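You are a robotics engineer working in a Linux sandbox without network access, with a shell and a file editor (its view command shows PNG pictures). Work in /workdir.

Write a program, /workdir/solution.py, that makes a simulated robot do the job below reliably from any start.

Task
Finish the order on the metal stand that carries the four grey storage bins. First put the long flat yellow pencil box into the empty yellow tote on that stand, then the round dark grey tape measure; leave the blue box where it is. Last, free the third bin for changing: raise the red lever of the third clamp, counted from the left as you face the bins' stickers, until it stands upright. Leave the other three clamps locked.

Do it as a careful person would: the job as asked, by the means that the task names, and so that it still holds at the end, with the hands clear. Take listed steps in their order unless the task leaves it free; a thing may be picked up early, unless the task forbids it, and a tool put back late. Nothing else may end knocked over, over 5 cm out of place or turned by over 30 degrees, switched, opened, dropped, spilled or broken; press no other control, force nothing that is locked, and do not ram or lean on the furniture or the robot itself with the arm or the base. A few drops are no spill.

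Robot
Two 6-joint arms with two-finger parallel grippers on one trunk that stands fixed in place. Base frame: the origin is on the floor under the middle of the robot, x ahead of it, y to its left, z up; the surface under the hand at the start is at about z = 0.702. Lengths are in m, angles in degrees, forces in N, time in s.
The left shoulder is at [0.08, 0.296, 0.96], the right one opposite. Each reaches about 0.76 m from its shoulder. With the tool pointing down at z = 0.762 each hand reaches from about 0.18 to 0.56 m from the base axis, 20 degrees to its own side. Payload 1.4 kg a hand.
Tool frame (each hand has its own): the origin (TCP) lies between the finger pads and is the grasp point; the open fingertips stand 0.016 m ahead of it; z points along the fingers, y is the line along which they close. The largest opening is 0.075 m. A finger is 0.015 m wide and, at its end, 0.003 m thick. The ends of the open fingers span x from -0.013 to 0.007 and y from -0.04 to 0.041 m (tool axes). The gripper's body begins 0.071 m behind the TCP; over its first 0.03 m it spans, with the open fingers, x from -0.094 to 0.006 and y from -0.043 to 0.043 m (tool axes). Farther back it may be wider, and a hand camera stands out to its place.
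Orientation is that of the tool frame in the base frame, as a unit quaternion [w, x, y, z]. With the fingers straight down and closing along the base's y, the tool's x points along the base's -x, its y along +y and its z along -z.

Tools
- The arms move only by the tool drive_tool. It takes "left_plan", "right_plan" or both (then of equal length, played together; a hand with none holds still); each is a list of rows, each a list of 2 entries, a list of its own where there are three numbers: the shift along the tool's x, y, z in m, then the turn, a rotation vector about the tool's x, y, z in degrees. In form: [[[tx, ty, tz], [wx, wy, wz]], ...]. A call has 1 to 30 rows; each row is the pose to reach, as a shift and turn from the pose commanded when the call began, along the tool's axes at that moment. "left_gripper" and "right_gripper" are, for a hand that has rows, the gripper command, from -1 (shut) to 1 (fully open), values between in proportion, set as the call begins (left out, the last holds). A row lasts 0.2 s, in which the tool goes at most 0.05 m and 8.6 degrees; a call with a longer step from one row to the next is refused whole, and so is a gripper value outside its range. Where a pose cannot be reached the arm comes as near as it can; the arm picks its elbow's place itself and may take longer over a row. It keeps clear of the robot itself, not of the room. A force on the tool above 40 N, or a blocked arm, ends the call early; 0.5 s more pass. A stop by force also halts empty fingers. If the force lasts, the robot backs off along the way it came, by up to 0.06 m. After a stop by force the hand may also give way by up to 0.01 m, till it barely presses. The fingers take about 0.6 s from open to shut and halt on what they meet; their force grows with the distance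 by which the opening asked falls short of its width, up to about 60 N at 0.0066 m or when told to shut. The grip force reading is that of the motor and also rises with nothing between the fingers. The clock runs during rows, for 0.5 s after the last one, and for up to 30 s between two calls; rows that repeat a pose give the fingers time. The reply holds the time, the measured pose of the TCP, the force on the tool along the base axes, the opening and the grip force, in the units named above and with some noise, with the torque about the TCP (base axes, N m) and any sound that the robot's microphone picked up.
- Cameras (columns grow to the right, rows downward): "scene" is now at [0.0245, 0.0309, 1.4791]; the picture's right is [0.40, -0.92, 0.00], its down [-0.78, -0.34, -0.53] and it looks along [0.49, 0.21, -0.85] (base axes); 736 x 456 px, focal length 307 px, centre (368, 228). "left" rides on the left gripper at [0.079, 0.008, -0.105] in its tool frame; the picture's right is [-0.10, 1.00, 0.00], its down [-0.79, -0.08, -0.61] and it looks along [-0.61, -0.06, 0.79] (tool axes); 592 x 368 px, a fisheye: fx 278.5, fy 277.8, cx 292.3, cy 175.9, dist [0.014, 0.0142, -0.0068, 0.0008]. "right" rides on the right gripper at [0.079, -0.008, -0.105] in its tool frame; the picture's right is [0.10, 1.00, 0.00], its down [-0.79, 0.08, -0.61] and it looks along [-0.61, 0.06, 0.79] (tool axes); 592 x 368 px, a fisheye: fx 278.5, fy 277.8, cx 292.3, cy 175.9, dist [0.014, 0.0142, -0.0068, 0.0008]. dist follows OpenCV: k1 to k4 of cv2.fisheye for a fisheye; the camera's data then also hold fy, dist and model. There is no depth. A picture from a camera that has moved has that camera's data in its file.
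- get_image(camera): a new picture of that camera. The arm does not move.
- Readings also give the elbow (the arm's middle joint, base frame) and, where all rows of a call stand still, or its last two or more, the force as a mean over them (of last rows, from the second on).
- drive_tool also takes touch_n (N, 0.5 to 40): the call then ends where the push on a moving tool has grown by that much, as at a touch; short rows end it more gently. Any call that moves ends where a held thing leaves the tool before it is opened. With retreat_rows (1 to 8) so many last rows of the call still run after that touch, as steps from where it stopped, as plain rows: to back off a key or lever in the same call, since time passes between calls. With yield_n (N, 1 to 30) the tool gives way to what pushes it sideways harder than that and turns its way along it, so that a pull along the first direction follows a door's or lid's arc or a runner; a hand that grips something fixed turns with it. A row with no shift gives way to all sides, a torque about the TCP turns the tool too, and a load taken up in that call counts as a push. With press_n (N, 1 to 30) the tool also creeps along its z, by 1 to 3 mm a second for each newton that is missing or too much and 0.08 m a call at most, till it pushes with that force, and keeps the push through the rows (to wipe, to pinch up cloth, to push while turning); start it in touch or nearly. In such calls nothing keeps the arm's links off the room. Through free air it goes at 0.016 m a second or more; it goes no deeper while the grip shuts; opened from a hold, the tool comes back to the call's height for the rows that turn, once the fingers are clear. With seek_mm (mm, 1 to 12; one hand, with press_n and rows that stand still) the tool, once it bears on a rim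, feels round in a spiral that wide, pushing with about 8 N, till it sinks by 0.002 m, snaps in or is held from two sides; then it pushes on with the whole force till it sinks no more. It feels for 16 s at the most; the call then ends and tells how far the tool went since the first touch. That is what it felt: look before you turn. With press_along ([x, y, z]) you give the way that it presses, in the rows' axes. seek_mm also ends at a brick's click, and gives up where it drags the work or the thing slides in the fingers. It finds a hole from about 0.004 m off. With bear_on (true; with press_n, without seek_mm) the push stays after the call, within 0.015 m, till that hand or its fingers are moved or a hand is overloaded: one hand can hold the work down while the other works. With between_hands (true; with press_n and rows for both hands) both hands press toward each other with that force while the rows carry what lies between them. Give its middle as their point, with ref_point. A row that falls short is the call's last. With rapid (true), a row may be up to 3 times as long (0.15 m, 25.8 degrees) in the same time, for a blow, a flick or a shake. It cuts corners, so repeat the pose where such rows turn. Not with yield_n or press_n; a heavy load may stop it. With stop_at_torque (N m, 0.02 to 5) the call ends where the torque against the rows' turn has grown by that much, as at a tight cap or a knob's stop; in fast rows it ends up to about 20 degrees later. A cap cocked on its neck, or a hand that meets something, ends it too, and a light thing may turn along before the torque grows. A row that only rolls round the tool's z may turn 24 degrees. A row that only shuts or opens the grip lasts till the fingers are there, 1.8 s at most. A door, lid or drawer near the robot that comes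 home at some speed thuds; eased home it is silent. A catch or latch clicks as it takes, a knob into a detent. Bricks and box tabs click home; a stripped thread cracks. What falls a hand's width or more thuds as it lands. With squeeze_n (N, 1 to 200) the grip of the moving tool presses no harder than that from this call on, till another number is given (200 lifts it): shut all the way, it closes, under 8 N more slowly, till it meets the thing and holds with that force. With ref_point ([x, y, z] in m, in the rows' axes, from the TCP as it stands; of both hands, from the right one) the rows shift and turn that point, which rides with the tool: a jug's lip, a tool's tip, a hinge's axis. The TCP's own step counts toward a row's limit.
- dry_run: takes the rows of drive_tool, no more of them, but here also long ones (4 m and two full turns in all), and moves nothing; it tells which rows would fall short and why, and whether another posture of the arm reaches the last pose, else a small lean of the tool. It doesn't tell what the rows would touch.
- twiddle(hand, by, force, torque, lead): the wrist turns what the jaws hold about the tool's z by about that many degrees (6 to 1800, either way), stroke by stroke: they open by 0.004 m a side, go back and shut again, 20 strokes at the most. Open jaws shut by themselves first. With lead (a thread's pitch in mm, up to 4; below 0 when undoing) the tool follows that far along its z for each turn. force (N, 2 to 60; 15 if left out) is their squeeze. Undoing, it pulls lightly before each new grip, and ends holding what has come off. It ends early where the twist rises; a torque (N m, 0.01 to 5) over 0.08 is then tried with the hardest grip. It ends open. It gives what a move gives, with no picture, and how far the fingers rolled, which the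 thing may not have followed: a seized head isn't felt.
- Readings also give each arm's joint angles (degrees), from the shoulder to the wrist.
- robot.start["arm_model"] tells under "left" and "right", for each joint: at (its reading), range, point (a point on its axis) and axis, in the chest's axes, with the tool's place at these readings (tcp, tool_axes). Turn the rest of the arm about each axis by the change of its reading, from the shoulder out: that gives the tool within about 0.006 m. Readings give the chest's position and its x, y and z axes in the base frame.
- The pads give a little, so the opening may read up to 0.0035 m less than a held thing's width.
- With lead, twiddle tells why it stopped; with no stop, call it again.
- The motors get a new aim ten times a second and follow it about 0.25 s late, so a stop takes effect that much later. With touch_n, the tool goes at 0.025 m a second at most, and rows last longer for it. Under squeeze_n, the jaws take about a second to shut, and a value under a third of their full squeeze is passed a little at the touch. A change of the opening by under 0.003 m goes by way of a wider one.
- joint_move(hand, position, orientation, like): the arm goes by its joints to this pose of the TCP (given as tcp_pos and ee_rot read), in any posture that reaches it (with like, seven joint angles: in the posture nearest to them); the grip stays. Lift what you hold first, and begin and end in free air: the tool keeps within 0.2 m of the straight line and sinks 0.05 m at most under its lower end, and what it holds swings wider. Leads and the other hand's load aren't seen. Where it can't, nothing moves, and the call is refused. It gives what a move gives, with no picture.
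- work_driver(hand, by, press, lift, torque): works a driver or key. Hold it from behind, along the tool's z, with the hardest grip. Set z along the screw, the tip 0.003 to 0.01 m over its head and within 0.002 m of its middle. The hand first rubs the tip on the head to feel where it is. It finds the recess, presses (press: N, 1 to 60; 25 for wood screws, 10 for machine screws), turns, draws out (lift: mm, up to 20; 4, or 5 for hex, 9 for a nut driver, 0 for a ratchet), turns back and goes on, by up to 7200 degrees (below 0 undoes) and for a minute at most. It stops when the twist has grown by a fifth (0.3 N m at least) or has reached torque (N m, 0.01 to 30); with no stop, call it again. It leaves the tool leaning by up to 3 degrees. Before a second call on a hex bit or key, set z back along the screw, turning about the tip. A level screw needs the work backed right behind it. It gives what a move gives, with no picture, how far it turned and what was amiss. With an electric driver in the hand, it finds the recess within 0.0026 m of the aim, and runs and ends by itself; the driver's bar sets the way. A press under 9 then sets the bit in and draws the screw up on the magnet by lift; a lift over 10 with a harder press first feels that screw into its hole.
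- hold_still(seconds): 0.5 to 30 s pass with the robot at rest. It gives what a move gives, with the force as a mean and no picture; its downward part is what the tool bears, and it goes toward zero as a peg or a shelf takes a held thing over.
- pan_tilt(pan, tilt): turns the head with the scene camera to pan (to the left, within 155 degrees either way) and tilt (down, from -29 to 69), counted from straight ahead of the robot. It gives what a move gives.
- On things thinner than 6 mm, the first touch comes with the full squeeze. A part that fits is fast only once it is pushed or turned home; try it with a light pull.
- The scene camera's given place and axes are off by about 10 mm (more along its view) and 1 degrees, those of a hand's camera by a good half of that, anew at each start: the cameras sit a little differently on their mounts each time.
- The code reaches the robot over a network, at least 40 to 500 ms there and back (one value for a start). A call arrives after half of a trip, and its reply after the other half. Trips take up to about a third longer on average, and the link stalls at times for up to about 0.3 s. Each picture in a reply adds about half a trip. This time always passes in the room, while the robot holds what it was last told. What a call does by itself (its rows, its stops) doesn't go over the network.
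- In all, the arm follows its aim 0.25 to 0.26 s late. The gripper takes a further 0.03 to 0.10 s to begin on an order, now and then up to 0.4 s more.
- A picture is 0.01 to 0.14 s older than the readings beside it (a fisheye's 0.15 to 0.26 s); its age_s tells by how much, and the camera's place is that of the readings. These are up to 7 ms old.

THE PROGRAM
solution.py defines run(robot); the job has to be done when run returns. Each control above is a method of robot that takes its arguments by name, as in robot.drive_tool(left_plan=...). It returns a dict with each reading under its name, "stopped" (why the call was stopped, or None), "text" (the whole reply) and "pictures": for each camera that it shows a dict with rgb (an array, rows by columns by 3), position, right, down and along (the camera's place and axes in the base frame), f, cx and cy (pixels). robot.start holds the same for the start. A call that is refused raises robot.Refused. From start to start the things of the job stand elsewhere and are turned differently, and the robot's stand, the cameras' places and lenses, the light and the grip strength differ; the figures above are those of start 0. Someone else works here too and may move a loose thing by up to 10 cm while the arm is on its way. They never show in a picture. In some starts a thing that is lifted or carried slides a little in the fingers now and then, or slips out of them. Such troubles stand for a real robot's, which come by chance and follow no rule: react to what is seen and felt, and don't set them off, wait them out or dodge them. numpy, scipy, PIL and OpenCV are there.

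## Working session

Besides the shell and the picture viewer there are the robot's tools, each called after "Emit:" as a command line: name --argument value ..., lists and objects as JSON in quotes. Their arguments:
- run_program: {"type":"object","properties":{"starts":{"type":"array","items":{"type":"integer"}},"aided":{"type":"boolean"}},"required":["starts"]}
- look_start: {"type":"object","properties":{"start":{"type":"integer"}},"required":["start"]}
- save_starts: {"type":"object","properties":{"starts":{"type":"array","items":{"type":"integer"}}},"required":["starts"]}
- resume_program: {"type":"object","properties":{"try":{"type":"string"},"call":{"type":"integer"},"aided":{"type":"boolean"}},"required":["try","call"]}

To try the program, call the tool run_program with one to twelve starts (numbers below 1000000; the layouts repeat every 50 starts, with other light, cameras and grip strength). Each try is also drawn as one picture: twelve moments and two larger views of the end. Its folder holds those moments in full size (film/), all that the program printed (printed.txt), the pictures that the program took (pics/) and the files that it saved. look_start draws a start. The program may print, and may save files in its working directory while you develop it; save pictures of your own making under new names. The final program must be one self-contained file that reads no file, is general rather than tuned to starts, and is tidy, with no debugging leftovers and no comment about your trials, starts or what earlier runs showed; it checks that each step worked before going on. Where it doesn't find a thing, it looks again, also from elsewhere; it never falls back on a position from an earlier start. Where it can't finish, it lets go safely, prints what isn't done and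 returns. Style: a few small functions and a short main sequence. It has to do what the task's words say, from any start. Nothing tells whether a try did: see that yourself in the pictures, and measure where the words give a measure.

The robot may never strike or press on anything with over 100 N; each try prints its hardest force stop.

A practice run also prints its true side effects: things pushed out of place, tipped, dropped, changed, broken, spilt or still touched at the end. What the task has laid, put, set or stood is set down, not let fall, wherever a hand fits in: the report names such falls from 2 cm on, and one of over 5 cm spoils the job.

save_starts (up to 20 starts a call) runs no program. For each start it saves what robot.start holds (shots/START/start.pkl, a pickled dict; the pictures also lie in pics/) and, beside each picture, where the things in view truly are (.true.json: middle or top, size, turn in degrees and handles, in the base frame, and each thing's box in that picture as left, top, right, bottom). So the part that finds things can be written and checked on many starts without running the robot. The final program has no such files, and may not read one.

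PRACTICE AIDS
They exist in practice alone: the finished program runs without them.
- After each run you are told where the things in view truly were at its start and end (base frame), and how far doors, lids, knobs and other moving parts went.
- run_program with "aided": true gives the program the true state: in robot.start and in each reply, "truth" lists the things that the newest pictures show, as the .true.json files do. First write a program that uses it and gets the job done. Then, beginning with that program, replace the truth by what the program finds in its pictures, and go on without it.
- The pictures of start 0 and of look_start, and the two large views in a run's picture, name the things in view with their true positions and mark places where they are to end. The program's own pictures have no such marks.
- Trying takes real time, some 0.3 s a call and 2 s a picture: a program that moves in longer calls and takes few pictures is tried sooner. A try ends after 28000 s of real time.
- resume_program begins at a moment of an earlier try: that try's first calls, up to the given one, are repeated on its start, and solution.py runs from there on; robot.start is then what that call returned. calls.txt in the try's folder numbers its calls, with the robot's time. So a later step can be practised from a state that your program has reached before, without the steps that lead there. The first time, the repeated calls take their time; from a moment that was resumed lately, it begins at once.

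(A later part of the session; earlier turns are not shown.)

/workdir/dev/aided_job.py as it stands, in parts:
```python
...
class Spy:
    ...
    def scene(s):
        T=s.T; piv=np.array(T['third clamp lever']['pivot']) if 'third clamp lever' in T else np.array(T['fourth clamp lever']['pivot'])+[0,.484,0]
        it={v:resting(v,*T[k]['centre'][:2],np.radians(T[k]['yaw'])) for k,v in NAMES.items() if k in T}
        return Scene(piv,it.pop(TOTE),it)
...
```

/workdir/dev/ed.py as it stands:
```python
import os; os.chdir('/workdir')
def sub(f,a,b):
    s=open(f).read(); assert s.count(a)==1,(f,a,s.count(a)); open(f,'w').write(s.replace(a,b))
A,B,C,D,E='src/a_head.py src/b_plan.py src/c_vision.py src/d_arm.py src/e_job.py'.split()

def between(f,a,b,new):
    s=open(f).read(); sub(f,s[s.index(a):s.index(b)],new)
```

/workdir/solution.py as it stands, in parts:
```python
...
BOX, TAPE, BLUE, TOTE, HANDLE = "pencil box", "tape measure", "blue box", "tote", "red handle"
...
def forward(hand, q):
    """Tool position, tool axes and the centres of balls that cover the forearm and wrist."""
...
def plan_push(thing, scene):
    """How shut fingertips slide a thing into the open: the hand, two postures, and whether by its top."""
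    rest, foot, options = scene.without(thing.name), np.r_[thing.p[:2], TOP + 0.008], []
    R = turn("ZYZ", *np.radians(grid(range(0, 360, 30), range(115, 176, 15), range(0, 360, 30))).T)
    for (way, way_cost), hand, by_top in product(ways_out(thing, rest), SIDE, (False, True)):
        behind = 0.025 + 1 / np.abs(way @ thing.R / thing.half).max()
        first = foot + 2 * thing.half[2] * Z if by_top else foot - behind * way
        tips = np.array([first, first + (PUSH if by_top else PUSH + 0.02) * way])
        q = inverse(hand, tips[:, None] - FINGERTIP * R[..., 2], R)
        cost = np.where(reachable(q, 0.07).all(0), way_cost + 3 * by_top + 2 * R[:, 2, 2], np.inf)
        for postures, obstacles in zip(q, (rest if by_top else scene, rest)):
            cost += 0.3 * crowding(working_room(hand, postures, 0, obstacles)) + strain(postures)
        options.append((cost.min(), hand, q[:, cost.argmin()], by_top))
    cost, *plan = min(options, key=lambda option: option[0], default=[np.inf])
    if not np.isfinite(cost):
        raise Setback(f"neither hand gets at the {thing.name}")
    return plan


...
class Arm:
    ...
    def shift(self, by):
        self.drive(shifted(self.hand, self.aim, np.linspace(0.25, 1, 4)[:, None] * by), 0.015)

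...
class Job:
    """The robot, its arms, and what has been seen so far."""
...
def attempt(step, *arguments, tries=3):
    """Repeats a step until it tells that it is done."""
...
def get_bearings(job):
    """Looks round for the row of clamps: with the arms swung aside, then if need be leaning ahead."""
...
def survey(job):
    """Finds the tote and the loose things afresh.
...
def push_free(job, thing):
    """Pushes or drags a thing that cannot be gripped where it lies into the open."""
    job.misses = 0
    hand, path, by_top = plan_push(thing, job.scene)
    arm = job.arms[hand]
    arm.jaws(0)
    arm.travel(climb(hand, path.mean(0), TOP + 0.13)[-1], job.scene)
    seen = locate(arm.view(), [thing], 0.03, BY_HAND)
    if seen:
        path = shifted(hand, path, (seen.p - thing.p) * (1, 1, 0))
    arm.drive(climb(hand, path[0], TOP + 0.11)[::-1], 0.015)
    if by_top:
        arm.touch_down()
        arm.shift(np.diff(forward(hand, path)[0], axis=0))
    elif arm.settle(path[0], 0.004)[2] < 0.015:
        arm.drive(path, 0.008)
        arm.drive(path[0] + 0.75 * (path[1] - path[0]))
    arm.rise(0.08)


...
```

```bash
cd /workdir && grep -v -E "anchor|settle" runs/076_start402/out.txt | cut -c1-190 | head -50
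```

```text
  297 CAL 6 [1.3 1.8 0. ] -0.04
  300   #6 s penc 0.08 NONE
  300   #6 s tape 0.98 d[-1.  1.  0.] 64* true [0.73, -0.326, 0.718] 37.0 90
  302   #7 s tape 0.96 d[-0. -0.  0.] 82* true [0.73, -0.326, 0.718] 37.0 90
  318   #8 l tape 0.00 NONE
  318   #8 l penc 0.75 d[ 2. -4. -3.] 2 true [0.55, 0.099, 0.718] -41.0 0
  328   #10 s tape 0.98 d[-1.  1.  0.] 63* true [0.73, -0.326, 0.718] 37.0 90
  328 MOVE tape measure left cost inf shift 0.0 lean 35 bank -18 from [ 0.729 -0.325] to [0.572 0.079 0.729] TOTE 2s
  328 PUSH True right [ 0.729 -0.325  0.718] [ 0.716 -0.325  0.752] [ 0.647 -0.337  0.752] [ 0.766  0.    -0.643] 0.8s
  333   gap 0.0002 grip 0.1 z 1.046 lag [ 0. -0. -0.]
  339   #11 r tape 0.42 NONE
  346      touch [ 0.729 -0.326  0.741] [-4.4  0.6  2. ]
  358   #13 s tape 0.99 d[0. 0. 0.] 84* true [0.722, -0.327, 0.718] 36.0 90
  358 MOVE tape measure left cost inf shift 0.0 lean 35 bank -18 from [ 0.722 -0.327] to [0.572 0.079 0.729] TOTE 2s
  358 PUSH True right [ 0.722 -0.327  0.718] [ 0.713 -0.327  0.755] [ 0.643 -0.327  0.755] [ 0.574  0.    -0.819] 0.7s
  362   gap 0.0002 grip 0.0 z 1.042 lag [ 2. -1. -5.]
  368   #14 r tape 0.78 d[-14.  -0. -14.] 85* true [0.722, -0.327, 0.718] 36.0 90
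  375      touch [ 0.708 -0.329  0.742] [-11.    1.3   2.2]
  388   #16 s tape 0.91 d[ 2. -0.  0.] -86* true [0.672, -0.333, 0.718] 23.0 90
  388 MOVE tape measure right cost 20.0 shift 0.0 lean 35 bank 13 from [ 0.674 -0.333] to [ 0.421 -0.12   0.702]  2s
  397   #17 r tape 0.62 d[ 4. -3. -9.] 21* true [0.672, -0.333, 0.718] 23.0 90
  401 Setback: the tape measure does not lie as it was seen
  409   #19 s tape 0.92 d[ 2. -0.  0.] -89* true [0.672, -0.333, 0.718] 23.0 90
  409 MOVE tape measure right cost 19.8 shift 0.0 lean 28 bank -13 from [ 0.674 -0.333] to [ 0.461 -0.145  0.702]  2s
  418   #20 r tape 0.88 d[ 1.  2. -8.] 2* true [0.672, -0.333, 0.718] 23.0 90
  422 Setback: the tape measure does not lie as it was seen
  430   #22 s tape 0.92 d[ 2. -0.  0.] -89* true [0.672, -0.333, 0.718] 23.0 90
  430 MOVE tape measure right cost 17.1 shift 0.0 lean 35 bank -3 from [ 0.674 -0.333] to [ 0.421 -0.12   0.702]  2s
  439   #23 r tape 0.90 d[ 0.  1. -9.] -0* true [0.672, -0.333, 0.718] 23.0 90
  444   #24 r tape 1.05 d[ 4.  2. -7.] -1* true [0.672, -0.333, 0.718] 23.0 90
  453   gap 0.0672 grip 36.4 z 0.717 lag [ 2. -0.  8.]
  456      load [ 2.  0. -7.] tilt 92
  468      touch [ 0.425 -0.116  0.722] [ 0.5 -1.6  5.4]
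  473   #26 r tape 0.43 d[-12.  -3.  -0.] -1* true [0.422, -0.117, 0.718] 18.0 90
  483 MOVE tape measure left cost 4.8 shift 0.0 lean -21 bank 0 from [ 0.423 -0.116] to [0.511 0.223 0.707] TOTE 2s
  496   #29 l tape 0.80 d[-2. -2.  8.] 15* true [0.422, -0.117, 0.718] 18.0 90
  498   #30 l tape 0.81 d[-3. -2.  5.] 4* true [0.422, -0.117, 0.718] 18.0 90
  508   gap 0.0675 grip 37.6 z 0.727 lag [ 0. -2.  7.]
  511      load [ 1. -0.  7.] tilt 92
  518      load [-2.  2.  2.] tilt 79
  527      touch [0.513 0.221 0.732] [-6.9  2.9  6.1]
  531   #33 l tape 0.76 d[-2.  3. -0.] 2* true [0.516, 0.224, 0.722] 79.0 90
  550   gap 0.0001 grip 10.1 z 1.045 lag [ 1. -0. -2.]
  556   #38 r red  0.96 at [ 0.675 -0.119  0.742] -1 up 0.20
  556   HANDLE [-2. -1. -3.] -1 true -0.0
  564   HEAVE r [  4.  76.  68. -27.  43.  55.] [-86.  13.  97.] [  2.  74.  63. -26.  57.  59.] 99.3
  569   HEAVE r [  3.  77.  61. -26.  45.  60.] [ 6.  2. 84.] [  5.  82.  50. -31.  30.  54.] 99.3
  571   #41 r red  0.83 at [ 0.795 -0.121  0.796] 180 up 0.92
  571   HANDLE [ 12. -24.  41.] 100 true 99.3
  579 The job is done.
```

```bash
cd /workdir && python3 - <<'EOF'
exec(open('/workdir/dev/ed.py').read())
sub(E,'arm.shift(np.diff(forward(hand, path)[0], axis=0))','arm.shift(np.diff(forward(hand, path)[0], axis=0) - 0.012 * Z)')
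EOF
cat src/[a-e]_*.py dev/spy.py > solution.py
```

```text
(no output)
```

Emit:
resume_program --try "075_start402" --call 243 --aided true

```text
start 402: the program ran to its end; ended at 688 s after 171 calls; force stops 0; side effects: none; picture: runs/077_start402/film.png
truly, at the start (base frame, m): pencil box middle [0.615, -0.345, 0.714], turned 162.0 degrees; spare tote middle [0.536, 0.115, 0.822], turned 37.0 degrees; tape measure middle [0.495, -0.181, 0.735], turned 75.0 degrees; third clamp lever middle [0.69, -0.122, 0.743], turned to -0.0 degrees (shut 0.0, open 100.0); stationery box middle [0.52, -0.494, 0.724], turned -90.0 degrees; second clamp lever middle [0.69, 0.354, 0.743], turned to -0.0 degrees (shut 0.0, open 100.0); fourth clamp lever middle [0.69, -0.606, 0.743], turned to -0.0 degrees (shut 0.0, open 100.0); second clamp plunger middle [0.797, 0.354, 0.73], slid to 0.0004 (shut -0.001, open 0.024)
truly, at the end (base frame, m): pencil box middle [0.55, 0.099, 0.718], turned -41.0 degrees; spare tote middle [0.536, 0.115, 0.822], turned 37.0 degrees; tape measure middle [0.591, 0.068, 0.747], turned 139.0 degrees; third clamp lever middle [0.773, -0.122, 0.787], turned to 99.2 degrees (shut 0.0, open 100.0)
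truly, parts that move: third clamp lever turns from 0 (shut) to 100 (open) degrees: -0 at the start, -0 to 99.2 on the way, 99.2 at the end; second clamp lever turns from 0 (shut) to 100 (open) degrees: -0 at the start, -0 to -0 on the way, -0 at the end; fourth clamp lever turns from 0 (shut) to 100 (open) degrees: -0 at the start, -0 to -0 on the way, -0 at the end; second clamp plunger slides from -1 (shut) to 24 (open) mm: 0.4 at the start, 0.4 to 0.4 on the way, 0.4 at the end; third clamp tip slides from 0 (shut) to 5 (open) mm: 2 at the start, -0 to 2 on the way, -0 at the end; fourth clamp plunger slides from -1 (shut) to 24 (open) mm: 0.4 at the start, 0.4 to 0.4 on the way, 0.4 at the end; fourth clamp tip slides from 0 (shut) to 5 (open) mm: 2 at the start, 2 to 2 on the way, 2 at the end; third clamp plunger slides from -1 (shut) to 24 (open) mm: 0.4 at the start, 0.4 to 21.7 on the way, 21.7 at the end
Setback: the tape measure does not lie as it was seen
Setback: the tape measure does not show where it was set down
The job is done.
```

```bash
cd /workdir && grep -E "PUSH|touch|MOVE|force" runs/077_start402/out.txt | cut -c1-150 | head -16; (cat src/[a-e]_*.py | sed 's/3 \* by_top/-30 * by_top/'; cat <<'E'

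def run(robot):
    job=Job(robot); get_bearings(job)
    for n in (BOX,BOX,TAPE,TAPE):
        survey(job); attempt(push_free,job,job.scene.items[n],tries=1)
    survey(job)
E
cat dev/spy.py) > solution.py
```

```text
  444 MOVE tape measure left cost inf shift 0.0 lean 35 bank -18 from [ 0.777 -0.39 ] to [0.591 0.064 0.731] TOTE 1s
  444 PUSH True right [ 0.777 -0.39   0.718] [ 0.763 -0.39   0.749] [ 0.693 -0.379  0.749] [ 0.906  0.    -0.423] 0.4s
  459      touch [ 0.767 -0.394  0.738] [10.3 -3.7 -1.9]
  472 MOVE tape measure left cost inf shift 0.0 lean 35 bank -18 from [ 0.725 -0.379] to [0.591 0.064 0.731] TOTE 1s
  472 PUSH True right [ 0.725 -0.379  0.718] [ 0.716 -0.379  0.755] [ 0.648 -0.397  0.755] [ 0.574  0.    -0.819] 0.6s
  488      touch [ 0.706 -0.399  0.742] [-14.4   1.8   6.1]
  501 MOVE tape measure right cost 20.1 shift 0.0 lean 35 bank 13 from [ 0.673 -0.397] to [ 0.461 -0.145  0.702]  1s
  522 MOVE tape measure right cost 20.9 shift 0.0 lean 28 bank -16 from [ 0.673 -0.397] to [ 0.461 -0.145  0.702]  1s
  554      touch [ 0.459 -0.145  0.739] [-1.3 -1.9  5.1]
  569 MOVE tape measure left cost 10.3 shift 0.0 lean 35 bank 0 from [ 0.461 -0.146] to [0.591 0.064 0.731] TOTE 2s
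  612      touch [0.593 0.063 0.752] [-5.9  2.2  4.7]
```

Emit:
run_program --starts '[47]' --aided true

```text
start 47: the program ran to its end; ended at 128 s after 78 calls; force stops 0; side effects: none; picture: runs/078_start47/film.png
truly, at the start (base frame, m): pencil box middle [0.611, -0.267, 0.714], turned 174.0 degrees; spare tote middle [0.51, 0.21, 0.822], turned 179.0 degrees; tape measure middle [0.525, -0.152, 0.735], turned -102.0 degrees; third clamp lever middle [0.69, -0.022, 0.743], turned to -0.0 degrees (shut 0.0, open 100.0); stationery box middle [0.52, -0.395, 0.724], turned -90.0 degrees
truly, at the end (base frame, m): pencil box middle [0.513, -0.259, 0.714], turned 174.0 degrees; spare tote middle [0.51, 0.21, 0.822], turned 179.0 degrees; tape measure middle [0.497, -0.092, 0.718], turned -104.0 degrees; third clamp lever middle [0.69, -0.022, 0.743], turned to -0.0 degrees (shut 0.0, open 100.0)
truly, parts that move: third clamp lever turns from 0 (shut) to 100 (open) degrees: -0 at the start, -0 to -0 on the way, -0 at the end; fourth clamp lever turns from 0 (shut) to 100 (open) degrees: -0 at the start, -0 to -0 on the way, -0 at the end; third clamp plunger slides from -1 (shut) to 24 (open) mm: 0.4 at the start, 0.4 to 0.4 on the way, 0.4 at the end; fourth clamp plunger slides from -1 (shut) to 24 (open) mm: 0.4 at the start, 0.4 to 0.4 on the way, 0.4 at the end; third clamp tip slides from 0 (shut) to 5 (open) mm: 2 at the start, 2 to 2 on the way, 2 at the end; fourth clamp tip slides from 0 (shut) to 5 (open) mm: 2 at the start, 2 to 2 on the way, 2 at the end
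```

```bash
cd /workdir && cat src/[a-e]_*.py > solution.py; grep -E "PUSH|touch|MOVE|force" runs/078_start47/out.txt | cut -c1-150 | head -16
```

```text
   25 PUSH True right [ 0.61  -0.266  0.715] [ 0.604 -0.266  0.75 ] [ 0.535 -0.258  0.75 ] [ 0.342  0.    -0.94 ] 0.3s
   41      touch [ 0.601 -0.268  0.738] [-13.1  -1.4   7.3]
   52 PUSH True right [ 0.559 -0.262  0.715] [ 0.558 -0.262  0.751] [ 0.488 -0.254  0.751] [ 0.087  0.    -0.996] 0.3s
   66      touch [ 0.551 -0.26   0.74 ] [-12.    0.2   6.4]
   76 PUSH True right [ 0.522 -0.15   0.735] [ 0.521 -0.15   0.793] [ 0.501 -0.083  0.793] [ 0.087  0.    -0.996] 0.5s
   90      touch [ 0.524 -0.156  0.782] [ 0.2 -0.7  7. ]
  102 PUSH True right [ 0.522 -0.097  0.735] [ 0.521 -0.097  0.793] [ 0.453 -0.083  0.793] [ 0.087 -0.    -0.996] 0.8s
  117      touch [ 0.523 -0.103  0.782] [-5.2 -1.   4.2]
```

```bash
cd /workdir && cat src/[a-e]_*.py | diff - solution.py && echo SAME && wc solution.py && python -c "import ast;ast.parse(open('solution.py').read())"
```

```text
SAME
 1355  8140 62643 solution.py
```

```bash
cd /workdir && sed -n 1,520p solution.py
```

```text
"""Packs the pencil box and the tape measure into the tote, then opens the third clamp.

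The head camera finds everything roughly and the hand cameras guide the last centimetres.
Where no one arm reaches both an item and the tote's floor, one hand sets the item down
at a spot on the stand that both reach, and the other takes it on from there.
"""
from dataclasses import dataclass, field, replace
from itertools import permutations, product

import cv2
import numpy as np
from scipy.ndimage import map_coordinates
from scipy.optimize import least_squares, minimize
from scipy.spatial.transform import Rotation

X, Y, Z = np.eye(3)
BOX, TAPE, BLUE, TOTE, HANDLE = "pencil box", "tape measure", "blue box", "tote", "red handle"

# The stand and the things on it (m).
TOP = 0.702
HALF_SIZE = {BOX: (0.09, 0.03, 0.0125), TAPE: (0.035, 0.016, 0.0335),
             BLUE: (0.05, 0.035, 0.0225), TOTE: (0.121, 0.176, 0.12), HANDLE: (0.032, 0.011, 0.006)}
TOTE_TAPER, TOTE_CORNER, TOTE_FLOOR = 0.022, 0.03, 0.005
PIVOT_HEIGHT, CLAMP_PITCH = 0.028, 0.48
OUTER_HANDLES = np.array([(-0.0765, 0.95, 0.018), (-0.0765, -0.484, 0.018)])  # in the stand's frame
PIVOT_TO_EDGE, PIVOT_TO_BINS, BIN_HEIGHT = 0.38, 0.095, 0.31
LEVER_REST, UPRIGHT, HANDLE_RADIUS = np.radians(12.6), np.radians(75), 0.08
# The fingertips' way: degrees up; m along the lever, under it and past its middle. They first lift
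# straight up, since the soft wrist would else slide in toward the pivot, then sweep the whole arc.
LEVER_LIFT = [(0, 0.085, 0.022, 0.012), (10, 0.085, 0.009, 0.012), (30, 0.103, 0.009, 0.012),
              (46, 0.139, 0.009, 0.012)]
LEVER_SWEEP = [(22, 0.09, 0.009, 0.012), (44, 0.088, 0.009, 0.01), (66, 0.08, 0.009, 0.008),
               (88, 0.08, 0.009, 0.006)]

# The arms (m, rad). Joints: swing, shoulder, elbow, wrist pitch, wrist yaw, roll.
SIDE = {"left": 1, "right": -1}
SHOULDER, UPPER, FORE, WRIST, HAND, CRANK = 0.02, 0.264, 0.2522, 0.074, 0.1664, 0.044
BEND = np.radians(13.76)
LOW, HIGH = np.radians([[-140, -30, 28, -83, -80, -113], [140, 112, 165, 83, 80, 113]])
STRETCHED = np.radians(45)  # with the elbow straighter than this, the arm is unsteady
TAUT = np.radians(36)  # and straighter than this, the joints' friction reads as a large force
LEANING = np.radians([0, 24, 55, 78, 0, 0])  # a posture that frees the head's view to the sides
OVERRUN = 0.06  # how far a correction may go past these limits
NUDGE = 1e-5
NUDGES = np.vstack([np.zeros(6), NUDGE * np.eye(6)])  # for slopes by the joint angles
OPEN, FINGERTIP = 0.075, 0.016
FINGER = np.array([(-41.2, 0, -35), (-26.3, 0, -12), (-15.7, 0, 4), (-4.6, 0, 16), (7, 0, 16), (7, 2.4, 16),
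                   (7, 7.3, -10.9), (7, 23.4, -49.3), (7, 23.4, -66)]) / 1000  # outline for the hand camera
HAND_CAMERA = np.array([0.079, 0, -0.105])
CRUISE = TOP + 0.33  # a height of the tool that clears the tote
REACH, EASY_REACH = 0.74, 0.5  # over the stand's top, from an arm's base
PLATE, PLATE_HALF = np.array([(0.045, 0, 0.88), (0.11, 0.415, 0.015)])  # which carries the arms
SQUEEZE = {BOX: 24, TAPE: 40}  # N; the box is of card
SLIDE = 0.06  # how far a load may slide down in the fingers unnoticed
TUMBLE = 0.17  # how far a thing that slips out of the fingers may roll
PUSH = 0.07  # how far a thing that cannot be gripped where it lies is pushed
ROOM = 0.045  # clearance beyond which a pose counts as quite free
EXTRA_CARRY = 3.0  # cost of one more pick and set-down, as against that of tight clearances
ON_STAND = (0.05, 0.05, 1e-4, 1e-4, 1e-4, 0.5)  # how far off a guessed pose may be (m, rad)
BY_HAND = (0.02, 0.02, 0.012, 0.05, 0.05, 0.1)


class Setback(Exception):
    """A step did not work out; the job may go on after a fresh look."""


@dataclass
class Thing:
    """A loose thing: its middle, its axes (x the long one, z up) and half its size along them."""
    name: str
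    p: np.ndarray
    R: np.ndarray
    half: np.ndarray
    share: float = 0.0  # how much of its outline showed in the picture

    @property
    def yaw(self):
        return np.arctan2(self.R[1, 0], self.R[0, 0])

    @property
    def tipped(self):
        return self.half[2] != HALF_SIZE[self.name][2]


class Stand:
    """The stand's frame: its origin is the third lever's pivot, its x points to the bins."""

    def __init__(self, x, y, yaw):
        self.p, self.yaw, self.R = np.array([x, y, TOP + PIVOT_HEIGHT]), yaw, turn("Z", yaw)

    def at(self, local):
        return self.p + local @ self.R.T

    def local(self, points):
        return (points - self.p) @ self.R

    def from_edge(self, points):
        return self.local(points)[..., 0] + PIVOT_TO_EDGE

    def side_of(self, hand):
        """1 if that arm stands to the left of the third lever, else -1."""
        return 1 if self.local(arm_base(hand))[1] > 0 else -1


@dataclass
class Scene:
    """What is known of the stand, the tote and the small things."""
    stand: Stand = None
    tote: Thing = None
    items: dict = field(default_factory=dict)
    mishaps: list = field(default_factory=list)  # postures at which a pick or a set-down failed

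    def without(self, name):
        return replace(self, items={n: t for n, t in self.items.items() if n != name})

    def in_tote(self, place):
        return outside_tote(place[:3], self.tote) < 0


# ---------------------------------------------------------------- geometry

def turn(axes, *angles):
    """Rotation matrices from turns about the named moving axes."""
    angles = np.stack(np.broadcast_arrays(*angles), -1)
    return Rotation.from_euler(axes, angles.reshape(-1, len(axes))).as_matrix().reshape(
        angles.shape[:-1] + (3, 3))


def grid(*ranges):
    return np.array(list(product(*ranges)), float)


def apply(R, v):
    return np.einsum("...ij,...j->...i", R, v)


def dot(a, b):
    return (a * b).sum(-1)


def norm(v):
    return np.sqrt(dot(v, v))


BALL = np.vstack([np.eye(3), -np.eye(3), grid(*[(-0.58, 0.58)] * 3)])


def resting(name, x, y, yaw):
    half = np.array(HALF_SIZE[name])
    return Thing(name, np.array([x, y, TOP + half[2]]), turn("Z", yaw), half)


def lever_point(stand, angle, radius, under=0.0):
    """A point so far along the lever and so far under it, the lever raised by this angle."""
    local = -np.multiply.outer(radius, X) - np.multiply.outer(under, Z)
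    return stand.at(apply(turn("Y", angle + LEVER_REST), local))


def handle_at(stand, angle=0.0):
    return Thing(HANDLE, lever_point(stand, angle, HANDLE_RADIUS), turn("ZY", stand.yaw, angle + LEVER_REST),
                 np.array(HALF_SIZE[HANDLE]))


def arm_base(hand):
    return np.array([0.06, 0.3 * SIDE[hand], 0.96])


def forward(hand, q):
    """Tool position, tool axes and the centres of balls that cover the forearm and wrist."""
    swing, shoulder, elbow, pitch, yaw, roll = np.moveaxis(q, -1, 0)[..., None]
    out = np.cos(swing) * X + np.sin(swing) * Y

    def way(angle):
        return out * np.sin(angle) + Z * np.cos(angle)

    link, under = way(shoulder + elbow + pitch), way(shoulder + elbow + pitch + np.pi / 2)
    knuckle = (arm_base(hand) + SHOULDER * out + UPPER * way(shoulder)
               + FORE * way(shoulder + elbow - BEND))
    wrist = knuckle + WRIST * link
    z = link * np.cos(yaw) + np.cross(Z, out) * np.sin(yaw)
    x = under * np.cos(roll) + np.cross(z, under) * np.sin(roll)
    balls = [knuckle - back * way(shoulder + elbow) for back in (0.2, 0.15, 0.1, 0.05, 0)]
    balls += [wrist, wrist - 0.06 * under, knuckle - 0.04 * under + 0.02 * link]
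    return wrist + HAND * z + CRANK * x, np.stack([x, np.cross(z, x), z], -1), np.stack(balls, -2)


ARM_RADII = [0.032, 0.03, 0.03, 0.03, 0.042, 0.035, 0.04, 0.035]


def inverse(hand, p, R):
    """Joint angles for tool poses; a pose out of reach gives angles beyond the limits."""
    x, z = R[..., 0], R[..., 2]
    wrist = p - HAND * z - CRANK * x - arm_base(hand)
    swing = np.arctan2(wrist[..., 1], wrist[..., 0])
    out = np.cos(swing)[..., None] * X + np.sin(swing)[..., None] * Y
    slope = np.arctan2(dot(z, out), z[..., 2]) % (2 * np.pi)
    u = dot(wrist, out) - SHOULDER - WRIST * np.sin(slope)
    v = wrist[..., 2] - WRIST * np.cos(slope)
    fold = np.arccos(np.clip((u * u + v * v - UPPER ** 2 - FORE ** 2) / (2 * UPPER * FORE), -1, 1))
    shoulder = np.arctan2(u, v) - np.arctan2(FORE * np.sin(fold), UPPER + FORE * np.cos(fold))
    under = out * np.cos(slope)[..., None] - Z * np.sin(slope)[..., None]
    yaw = np.arcsin(np.clip(dot(z, np.cross(Z, out)), -1, 1))
    roll = np.arctan2(dot(x, np.cross(z, under)), dot(x, under))
    return np.stack([swing, shoulder, fold + BEND, slope - shoulder - fold - BEND, yaw, roll], -1)


def reachable(q, spare=0.0):
    return ((q >= LOW + spare) & (q <= HIGH - spare)).all(-1)


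def limited(q):
    return np.clip(q, LOW - OVERRUN, HIGH + OVERRUN)


def shifted(hand, q, by):
    """Joint angles that put the tool so far from where these angles put it."""
    p, R, _ = forward(hand, q)
    return limited(inverse(hand, p + by, R))


def hand_balls(gap):
    """Balls (x, y, z, radius) in the tool frame that cover the gripper at this opening."""
    balls = [(0.088, 0, -0.117, 0.022), (0.05, 0, -0.12, 0.016), (0.01, 0, -0.12, 0.022),
             (-0.044, 0, -0.11, 0.033), (-0.078, 0, -0.08, 0.016)]
    for side in (-1, 1):
        y = side * gap / 2
        balls += [(-0.003, y, 0.01, 0.006), (-0.012, y, -0.018, 0.014), (-0.03, y, -0.045, 0.02)]
        balls += [(x, side * max(gap / 2 + 0.014, 0.032), -0.066, 0.012) for x in (-0.082, -0.003)]
    return np.array(balls)


def thing_balls(thing):
    """Balls that fill a thing, in the frame that its pose is given in."""
    radius = thing.half.min()
    along = np.linspace(-1, 1, int(thing.half[0] / 0.016) + 1)
    inner = np.unique(grid(along, (-1, 1), (-1, 1)) * (thing.half - radius), axis=0)
    return np.c_[thing.p + inner @ thing.R.T, np.full(len(inner), radius)]


def box_distance(local, half):
    beyond = np.abs(local) - half
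    return norm(np.maximum(beyond, 0)) + np.minimum(beyond.max(-1), 0)


def outside_tote(points, tote):
    """Level distance from the tote's wall, below zero within it."""
    inset = np.clip(1 - (points[..., 2:] - TOP) / (2 * tote.half[2]), 0, 1) * TOTE_TAPER
    local = ((points - tote.p) @ tote.R)[..., :2]
    return box_distance(local, tote.half[:2] - inset - TOTE_CORNER) - TOTE_CORNER


def clearance(points, radii, scene):
    """Free room round the balls of one body, which has to be on one side of the tote's wall.

    Room to low things, which are passed slowly, counts double.
    """
    x, y, z = np.moveaxis(scene.stand.local(points) + PIVOT_HEIGHT * Z, -1, 0)
    wall, over = outside_tote(points, scene.tote), z - 2 * scene.tote.half[2]
    side = np.sign(np.take_along_axis(wall, z.argmin(-1)[..., None], -1))
    tote = np.where(over > 0, np.hypot(wall, over), np.maximum(side * wall, over))
    bins = np.maximum(PIVOT_TO_BINS - x, z - BIN_HEIGHT)
    beside = (y + CLAMP_PITCH / 2) % CLAMP_PITCH - CLAMP_PITCH / 2
    low = [box_distance(np.stack([x, beside, z], -1), (0.11, 0.015, 0.06))]
    low += [box_distance((points - t.p) @ t.R, t.half) for t in scene.items.values()]
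    plate = box_distance(np.maximum(points - PLATE, (-np.inf, -np.inf, 0)), PLATE_HALF)  # and all under it
    return np.minimum(np.min([tote, bins, plate], 0) - radii, 2 * (np.min(low, 0) - radii))


def body(hand, q, balls):
    """Centres and radii of the arm's balls and of the given ones, which ride with the tool."""
    p, R, arm = forward(hand, q)
    riding = p[..., None, :] + balls[:, :3] @ np.swapaxes(R, -1, -2)
    return np.concatenate([arm, riding], -2), np.r_[ARM_RADII, balls[:, 3]]


def crowding(room):
    """The cost of having only so much clearance."""
    return np.where(room > 0.003, (np.maximum(ROOM - room, 0) / 0.02) ** 3, np.inf)


def strain(q):
    """The cost of a posture's nearly straight elbow."""
    return (np.maximum(STRETCHED - q[..., 2], 0) / 0.12) ** 2


def brink(places, stand):
    """The cost of holding a thing where it could tumble off the stand."""
    return (np.maximum(TUMBLE - stand.from_edge(places), 0) / 0.07) ** 2


# ---------------------------------------------------------------- planning

def densify(path, step=0.04):
    """The same joint path in steps of at most so many radians."""
    legs = [np.linspace(a, b, int(np.abs(b - a).max() / step) + 2)[1:]
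            for a, b in zip(path[:-1], path[1:])]
    return np.vstack([path[0], *legs])


def resample(path, along, at):
    return np.stack([np.interp(at, along, joint) for joint in path.T], -1)


def reach(hand, p, R):
    """Joint angles for a tool pose, the tool leaning outward as far as the arm needs."""
    swing = inverse(hand, p, R)[0]
    options = inverse(hand, p, turn("ZYZ", swing, -np.radians(np.arange(0, 70, 0.5)), -swing) @ R)
    excess = np.maximum(np.maximum(options - HIGH, LOW - options), 0)[:, :5].sum(1)
    return limited(options[(excess + 0.2 * np.maximum(TAUT - options[:, 2], 0)).argmin()])


def climb(hand, q, height):
    """Joint path straight up to a height."""
    p, R, _ = forward(hand, q)
    return [q] + [reach(hand, np.r_[p[:2], z], R) for z in np.arange(height, p[2] + 0.003, -0.02)[::-1]]


def resting_posture(hand, aside):
    """A posture out of the head's sight of a stand that lies so many degrees toward this arm's side."""
    return np.radians([(70 + np.clip(aside, 0, 65)) * SIDE[hand], 5, 85, 65, 0, 0])


def waiting_posture(hand, stand):
    """A posture to one side that keeps a load over the stand."""
    across = stand.local(arm_base(hand))[1] + 0.15 * SIDE[hand]
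    p = stand.at(np.array([0.14 - PIVOT_TO_EDGE, across, CRUISE - stand.p[2]]))
    return reach(hand, p, turn("ZY", stand.yaw, np.radians(160)))


def lookout(hand, place):
    """A posture high over the stand from which the hand's camera looks down on this place."""
    way = place - arm_base(hand)
    q = np.radians(grid((-20, -10, 0, 10, 20), range(-20, 56, 5), range(32, 120, 5), (60, 70, 80),
                        (-25, 0, 25), (-100, -50, 0, 50, 100)))
    q[:, 0] += np.arctan2(way[1], way[0])
    p, R, _ = forward(hand, q)
    sight = place - p - apply(R, HAND_CAMERA)
    off_centre = (dot(sight, R[..., 0]) / norm(sight) + 0.4) ** 2 + (dot(sight, R[..., 1]) / norm(sight)) ** 4
    return q[(off_centre + 30 * (p[:, 2] - CRUISE) ** 2 + 10 * norm(sight[:, :2]) ** 2).argmin()]


def travel_room(hand, q, balls, scene):
    points, radii = body(hand, q, balls)
    return np.minimum(clearance(points, radii, scene), 1.5 * (points[..., 2] - radii - TOP))


def relax(hand, path, balls, scene, laden):
    """Shortens a joint path while pushing it away from the obstacles, and a load from the stand's edge."""
    along = np.r_[0, np.cumsum(norm(np.diff(forward(hand, path)[0], axis=0)) + 0.002)]
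    path = resample(path, along, np.linspace(0, along[-1], int(along[-1] / 0.025) + 4))
    weight, unit = np.array([12, 12, 8, 4, 4, 1.2]), 0.05

    def cost(flat):
        q = flat.reshape(-1, 6) * unit
        nudged = q + NUDGES[:, None]
        lack = np.maximum(ROOM + 0.01 - travel_room(hand, nudged, balls, scene), 0)
        near = ((lack / 0.03) ** 3).sum(-1) + 0.15 * laden * brink(forward(hand, nudged)[0], scene.stand)
        steps = np.diff(np.vstack([path[0], q, path[-1]]), axis=0)
        slope = (near[1:] - near[0]).T / NUDGE - 2 * weight * np.diff(steps, axis=0)
        return near[0].sum() + (weight * steps ** 2).sum(), slope.ravel() * unit

    best = minimize(cost, path[1:-1].ravel() / unit, jac=True, method="L-BFGS-B",
                    bounds=list(zip(LOW / unit, HIGH / unit)) * (len(path) - 2), options={"maxiter": 60})
    return densify(np.vstack([path[0], best.x.reshape(-1, 6) * unit, path[-1]]))


def route(hand, start, goal, parts, scene, laden):
    """A clear joint path: low and direct if there is known to be room, else over the tote's rim."""
    if not scene.tote:
        return climb(hand, start, CRUISE) + [goal]

    def spare(path):
        rooms = [travel_room(hand, path, balls, scene).min(-1) for balls in parts]
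        return min(room.min() - min(room[0], room[-1], 0.03) for room in rooms)

    paths = []
    for height in (0, TOP + 0.18, TOP + 0.38):
        paths.append(densify(climb(hand, start, height) + climb(hand, goal, height)[::-1]))
        paths.append(relax(hand, paths[-1], np.vstack(parts), scene, laden))
        if spare(paths[-1]) > -0.004:
            return paths[-1]
    best = max(paths, key=spare)
    if spare(best) < -0.02:
        raise Setback("no clear way for the arm")
    return best


def grips_for(thing):
    """Ways to hold a thing from above: tool positions and axes in its frame, and their costs."""
    shifts = (-0.04, -0.02, 0, 0.02, 0.04) if thing.half[0] > 0.06 else (0,)
    shift, lean = grid(shifts, np.radians(range(-35, 36, 7))).T
    cost = (shift / 0.025) ** 2 + (lean / 0.6) ** 2
    return shift[:, None] * X + 0.005 * Z, turn("Y", np.pi + lean), cost


def release_gap(thing):
    return min(2 * thing.half[1] + 0.016, OPEN)


def tips_below(R, gap):
    """How far the lower fingertip hangs under the grasp point."""
    return np.abs(R[..., 2, :]) @ (0.007, gap / 2, FINGERTIP)


def holding_poses(thing, spots, grip_p, grip_R):
    """Tool poses (grips by spots) that hold the thing at spots (x, y, floor, yaw, bank, cost)."""
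    axes = turn("ZX", spots[:, 3], spots[:, 4])
    p = spots[:, :3] + thing.half[2] * Z + apply(axes, grip_p[:, None])
    R = axes @ grip_R[:, None]
    too_low = np.maximum(spots[:, 2] + tips_below(R, release_gap(thing)) + 0.001 - p[..., 2], 0)
    return p + too_low[..., None] * axes[..., 2], R


def working_room(hand, q, gap, scene):
    """The least clearance of an arm whose fingertips may come down to the stand's top."""
    points, radii = body(hand, q, hand_balls(gap))
    above = np.where(radii > 0.01, 3 * (points[..., 2] - radii - TOP), 1)
    return np.minimum(clearance(points, radii, scene), above).min(-1)


def spot_costs(hand, thing, spots, grip_p, grip_R, gap, scene):
    """How hard it is to hold the thing with each grip at each spot; infinite if impossible."""
    p, R = holding_poses(thing, spots, grip_p, grip_R)
    q = inverse(hand, p, R)
    able = reachable(q, 0.07)
    cost = np.full(able.shape, np.inf)
    cost[able] = crowding(working_room(hand, q[able], gap, scene))
    cost += strain(q)
    return cost + spots[:, 5] + sum(1.5 * np.exp(-(norm(q - bad) / 0.15) ** 2) for bad in scene.mishaps)


def footprints(thing, spots):
    """The thing's balls as it rests at each spot."""
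    balls = thing_balls(replace(thing, p=thing.half[2] * Z, R=np.eye(3)))
    return spots[:, None, :3] + apply(turn("Z", spots[:, 3])[:, None], balls[:, :3]), balls[:, 3]


def free_spots(thing, spots, scene):
    """Those spots at which the thing has room, the cramped ones at a higher cost."""
    spots[:, 5] += crowding(clearance(*footprints(thing, spots), scene).min(-1) + 0.005)
    return spots[np.isfinite(spots[:, 5])]


def pick_spots(thing):
    """Where the thing lies, with the twists and banks that the closing jaws can take up."""
    twists, steepest = ((-0.35, 0, 0.35), 0.55) if thing.half[1] < 0.02 else ((0,), 0.32)
    flip, twist, bank = grid((0, np.pi), twists, np.linspace(-steepest, steepest, 15)).T
    cost = (twist / 0.2) ** 2 + (2.5 * bank / steepest) ** 2
    return np.c_[np.tile(thing.p - thing.half[2] * Z, (len(cost), 1)), thing.yaw + flip + twist, bank, cost]


def varied(thing, spots):
    """The spots also half a turn round, and with the thing banked a little."""
    flip, bank = grid((0, np.pi), (-0.12, 0, 0.12)).T
    change = np.c_[np.zeros((len(flip), 3)), flip, bank, (bank * thing.half[2] / 0.0025) ** 2]
    return (spots + change[:, None]).reshape(-1, 6)


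def least_by_spot(cost):
    """The least cost at each spot, out of the costs of all grips at the varied spots."""
    return np.min(np.split(cost.min(0), 6), 0)


def tote_spots(thing, scene):
    """Free spots on the tote's floor, and at a higher cost on the pencil box if that lies there."""
    x, y, yaw = grid(np.linspace(-0.06, 0.06, 9), np.linspace(-0.1, 0.1, 9),
                     np.radians(range(0, 180, 15))).T
    places = scene.tote.p[:2] + np.c_[x, y] @ scene.tote.R[:2, :2].T
    spots = [np.c_[places, 0 * x + TOP + TOTE_FLOOR, scene.tote.yaw + yaw, 0 * x, 0 * x]]
    box = scene.items.get(BOX)
    if box and scene.in_tote(box.p) and not box.tipped:
        spots += [np.r_[box.p + box.R @ (along, 0, box.half[2] + 0.002), box.yaw + twist, 0, 2 + abs(twist)]
                  for along, twist in grid(np.linspace(-0.05, 0.05, 5), np.radians(range(-90, 90, 15)))]
    return free_spots(thing, np.vstack(spots), scene)


def leave_room(thing, spots, later, scene):
    """Adds to each spot in the tote the cost of setting a later thing down beside it."""
    others = tote_spots(later, scene)
    grip_p, grip_R, grip_cost = grips_for(later)
    cost = [spot_costs(hand, later, varied(later, others), grip_p, grip_R, release_gap(later), scene)
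            + grip_cost[:, None] for hand in SIDE]
    cost = least_by_spot(np.vstack(cost))
    others, cost = others[cost < 10], cost[cost < 10]
    points, radii = footprints(replace(later, half=later.half + 0.012 * Y), others)
    for spot in spots:
        local = ((points - spot[:3]) @ turn("Z", spot[3]))[..., :2]
        room = (box_distance(local, thing.half[:2]) - radii).min(-1)
        spot[5] += (cost + crowding(2 * room)).min(initial=12)
    return spots


def stand_spots(thing, hands, scene):
    """Free spots on the front of the stand's top, in the head's sight and in these hands' reach."""
    spots = grid(np.arange(0.05, 0.2, 0.02) - PIVOT_TO_EDGE, np.arange(-0.5, 0.7, 0.025), [-PIVOT_HEIGHT],
                 scene.stand.yaw + np.radians(range(0, 180, 20)), [0], [0])
    spots[:, :3] = scene.stand.at(spots[:, :3])
    for hand in hands:
        spots = spots[norm(spots[:, :2] - arm_base(hand)[:2]) < REACH]
    points, radii = footprints(thing, spots)
    spots[:, 5] = (norm(spots[:, :2] - thing.p[:2]) + (thing.name == TAPE) * brink(spots[:, :3], scene.stand)
                   + 0.5 * crowding((scene.stand.from_edge(points) - radii).min(-1) - 0.005))
    in_sight = box_distance((points - PLATE)[..., :2], 1.4 * PLATE_HALF[:2]) > 0.03
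    return free_spots(thing, spots[(in_sight & (outside_tote(points, scene.tote) > 0)).all(-1)], scene)


def relay_spots(thing, taker, goals, scene):
    """Spots on the stand from which the taker's hand can bring the thing on, even if it is laid amiss."""
    spots = stand_spots(thing, SIDE, scene)
    grip_p, grip_R, cost = grips_for(thing)
    cost = cost + spot_costs(taker, thing, goals, grip_p, grip_R, release_gap(thing), scene).min(1)
    picks = [spot_costs(taker, thing, varied(thing, spots + (shift, -shift, 0, twist, 0, 0)),
                        grip_p, grip_R, OPEN, scene) for shift, twist in grid((-0.007, 0.007), (-0.12, 0.12))]
    spots[:, 5] = np.max([least_by_spot(cost[:, None] + pick) for pick in picks], 0) + EXTRA_CARRY
    return varied(thing, spots[np.isfinite(spots[:, 5])])


@dataclass
class Move:
    """One carry: the hand, its grip, and the spots where it picks the thing up and sets it down."""
```

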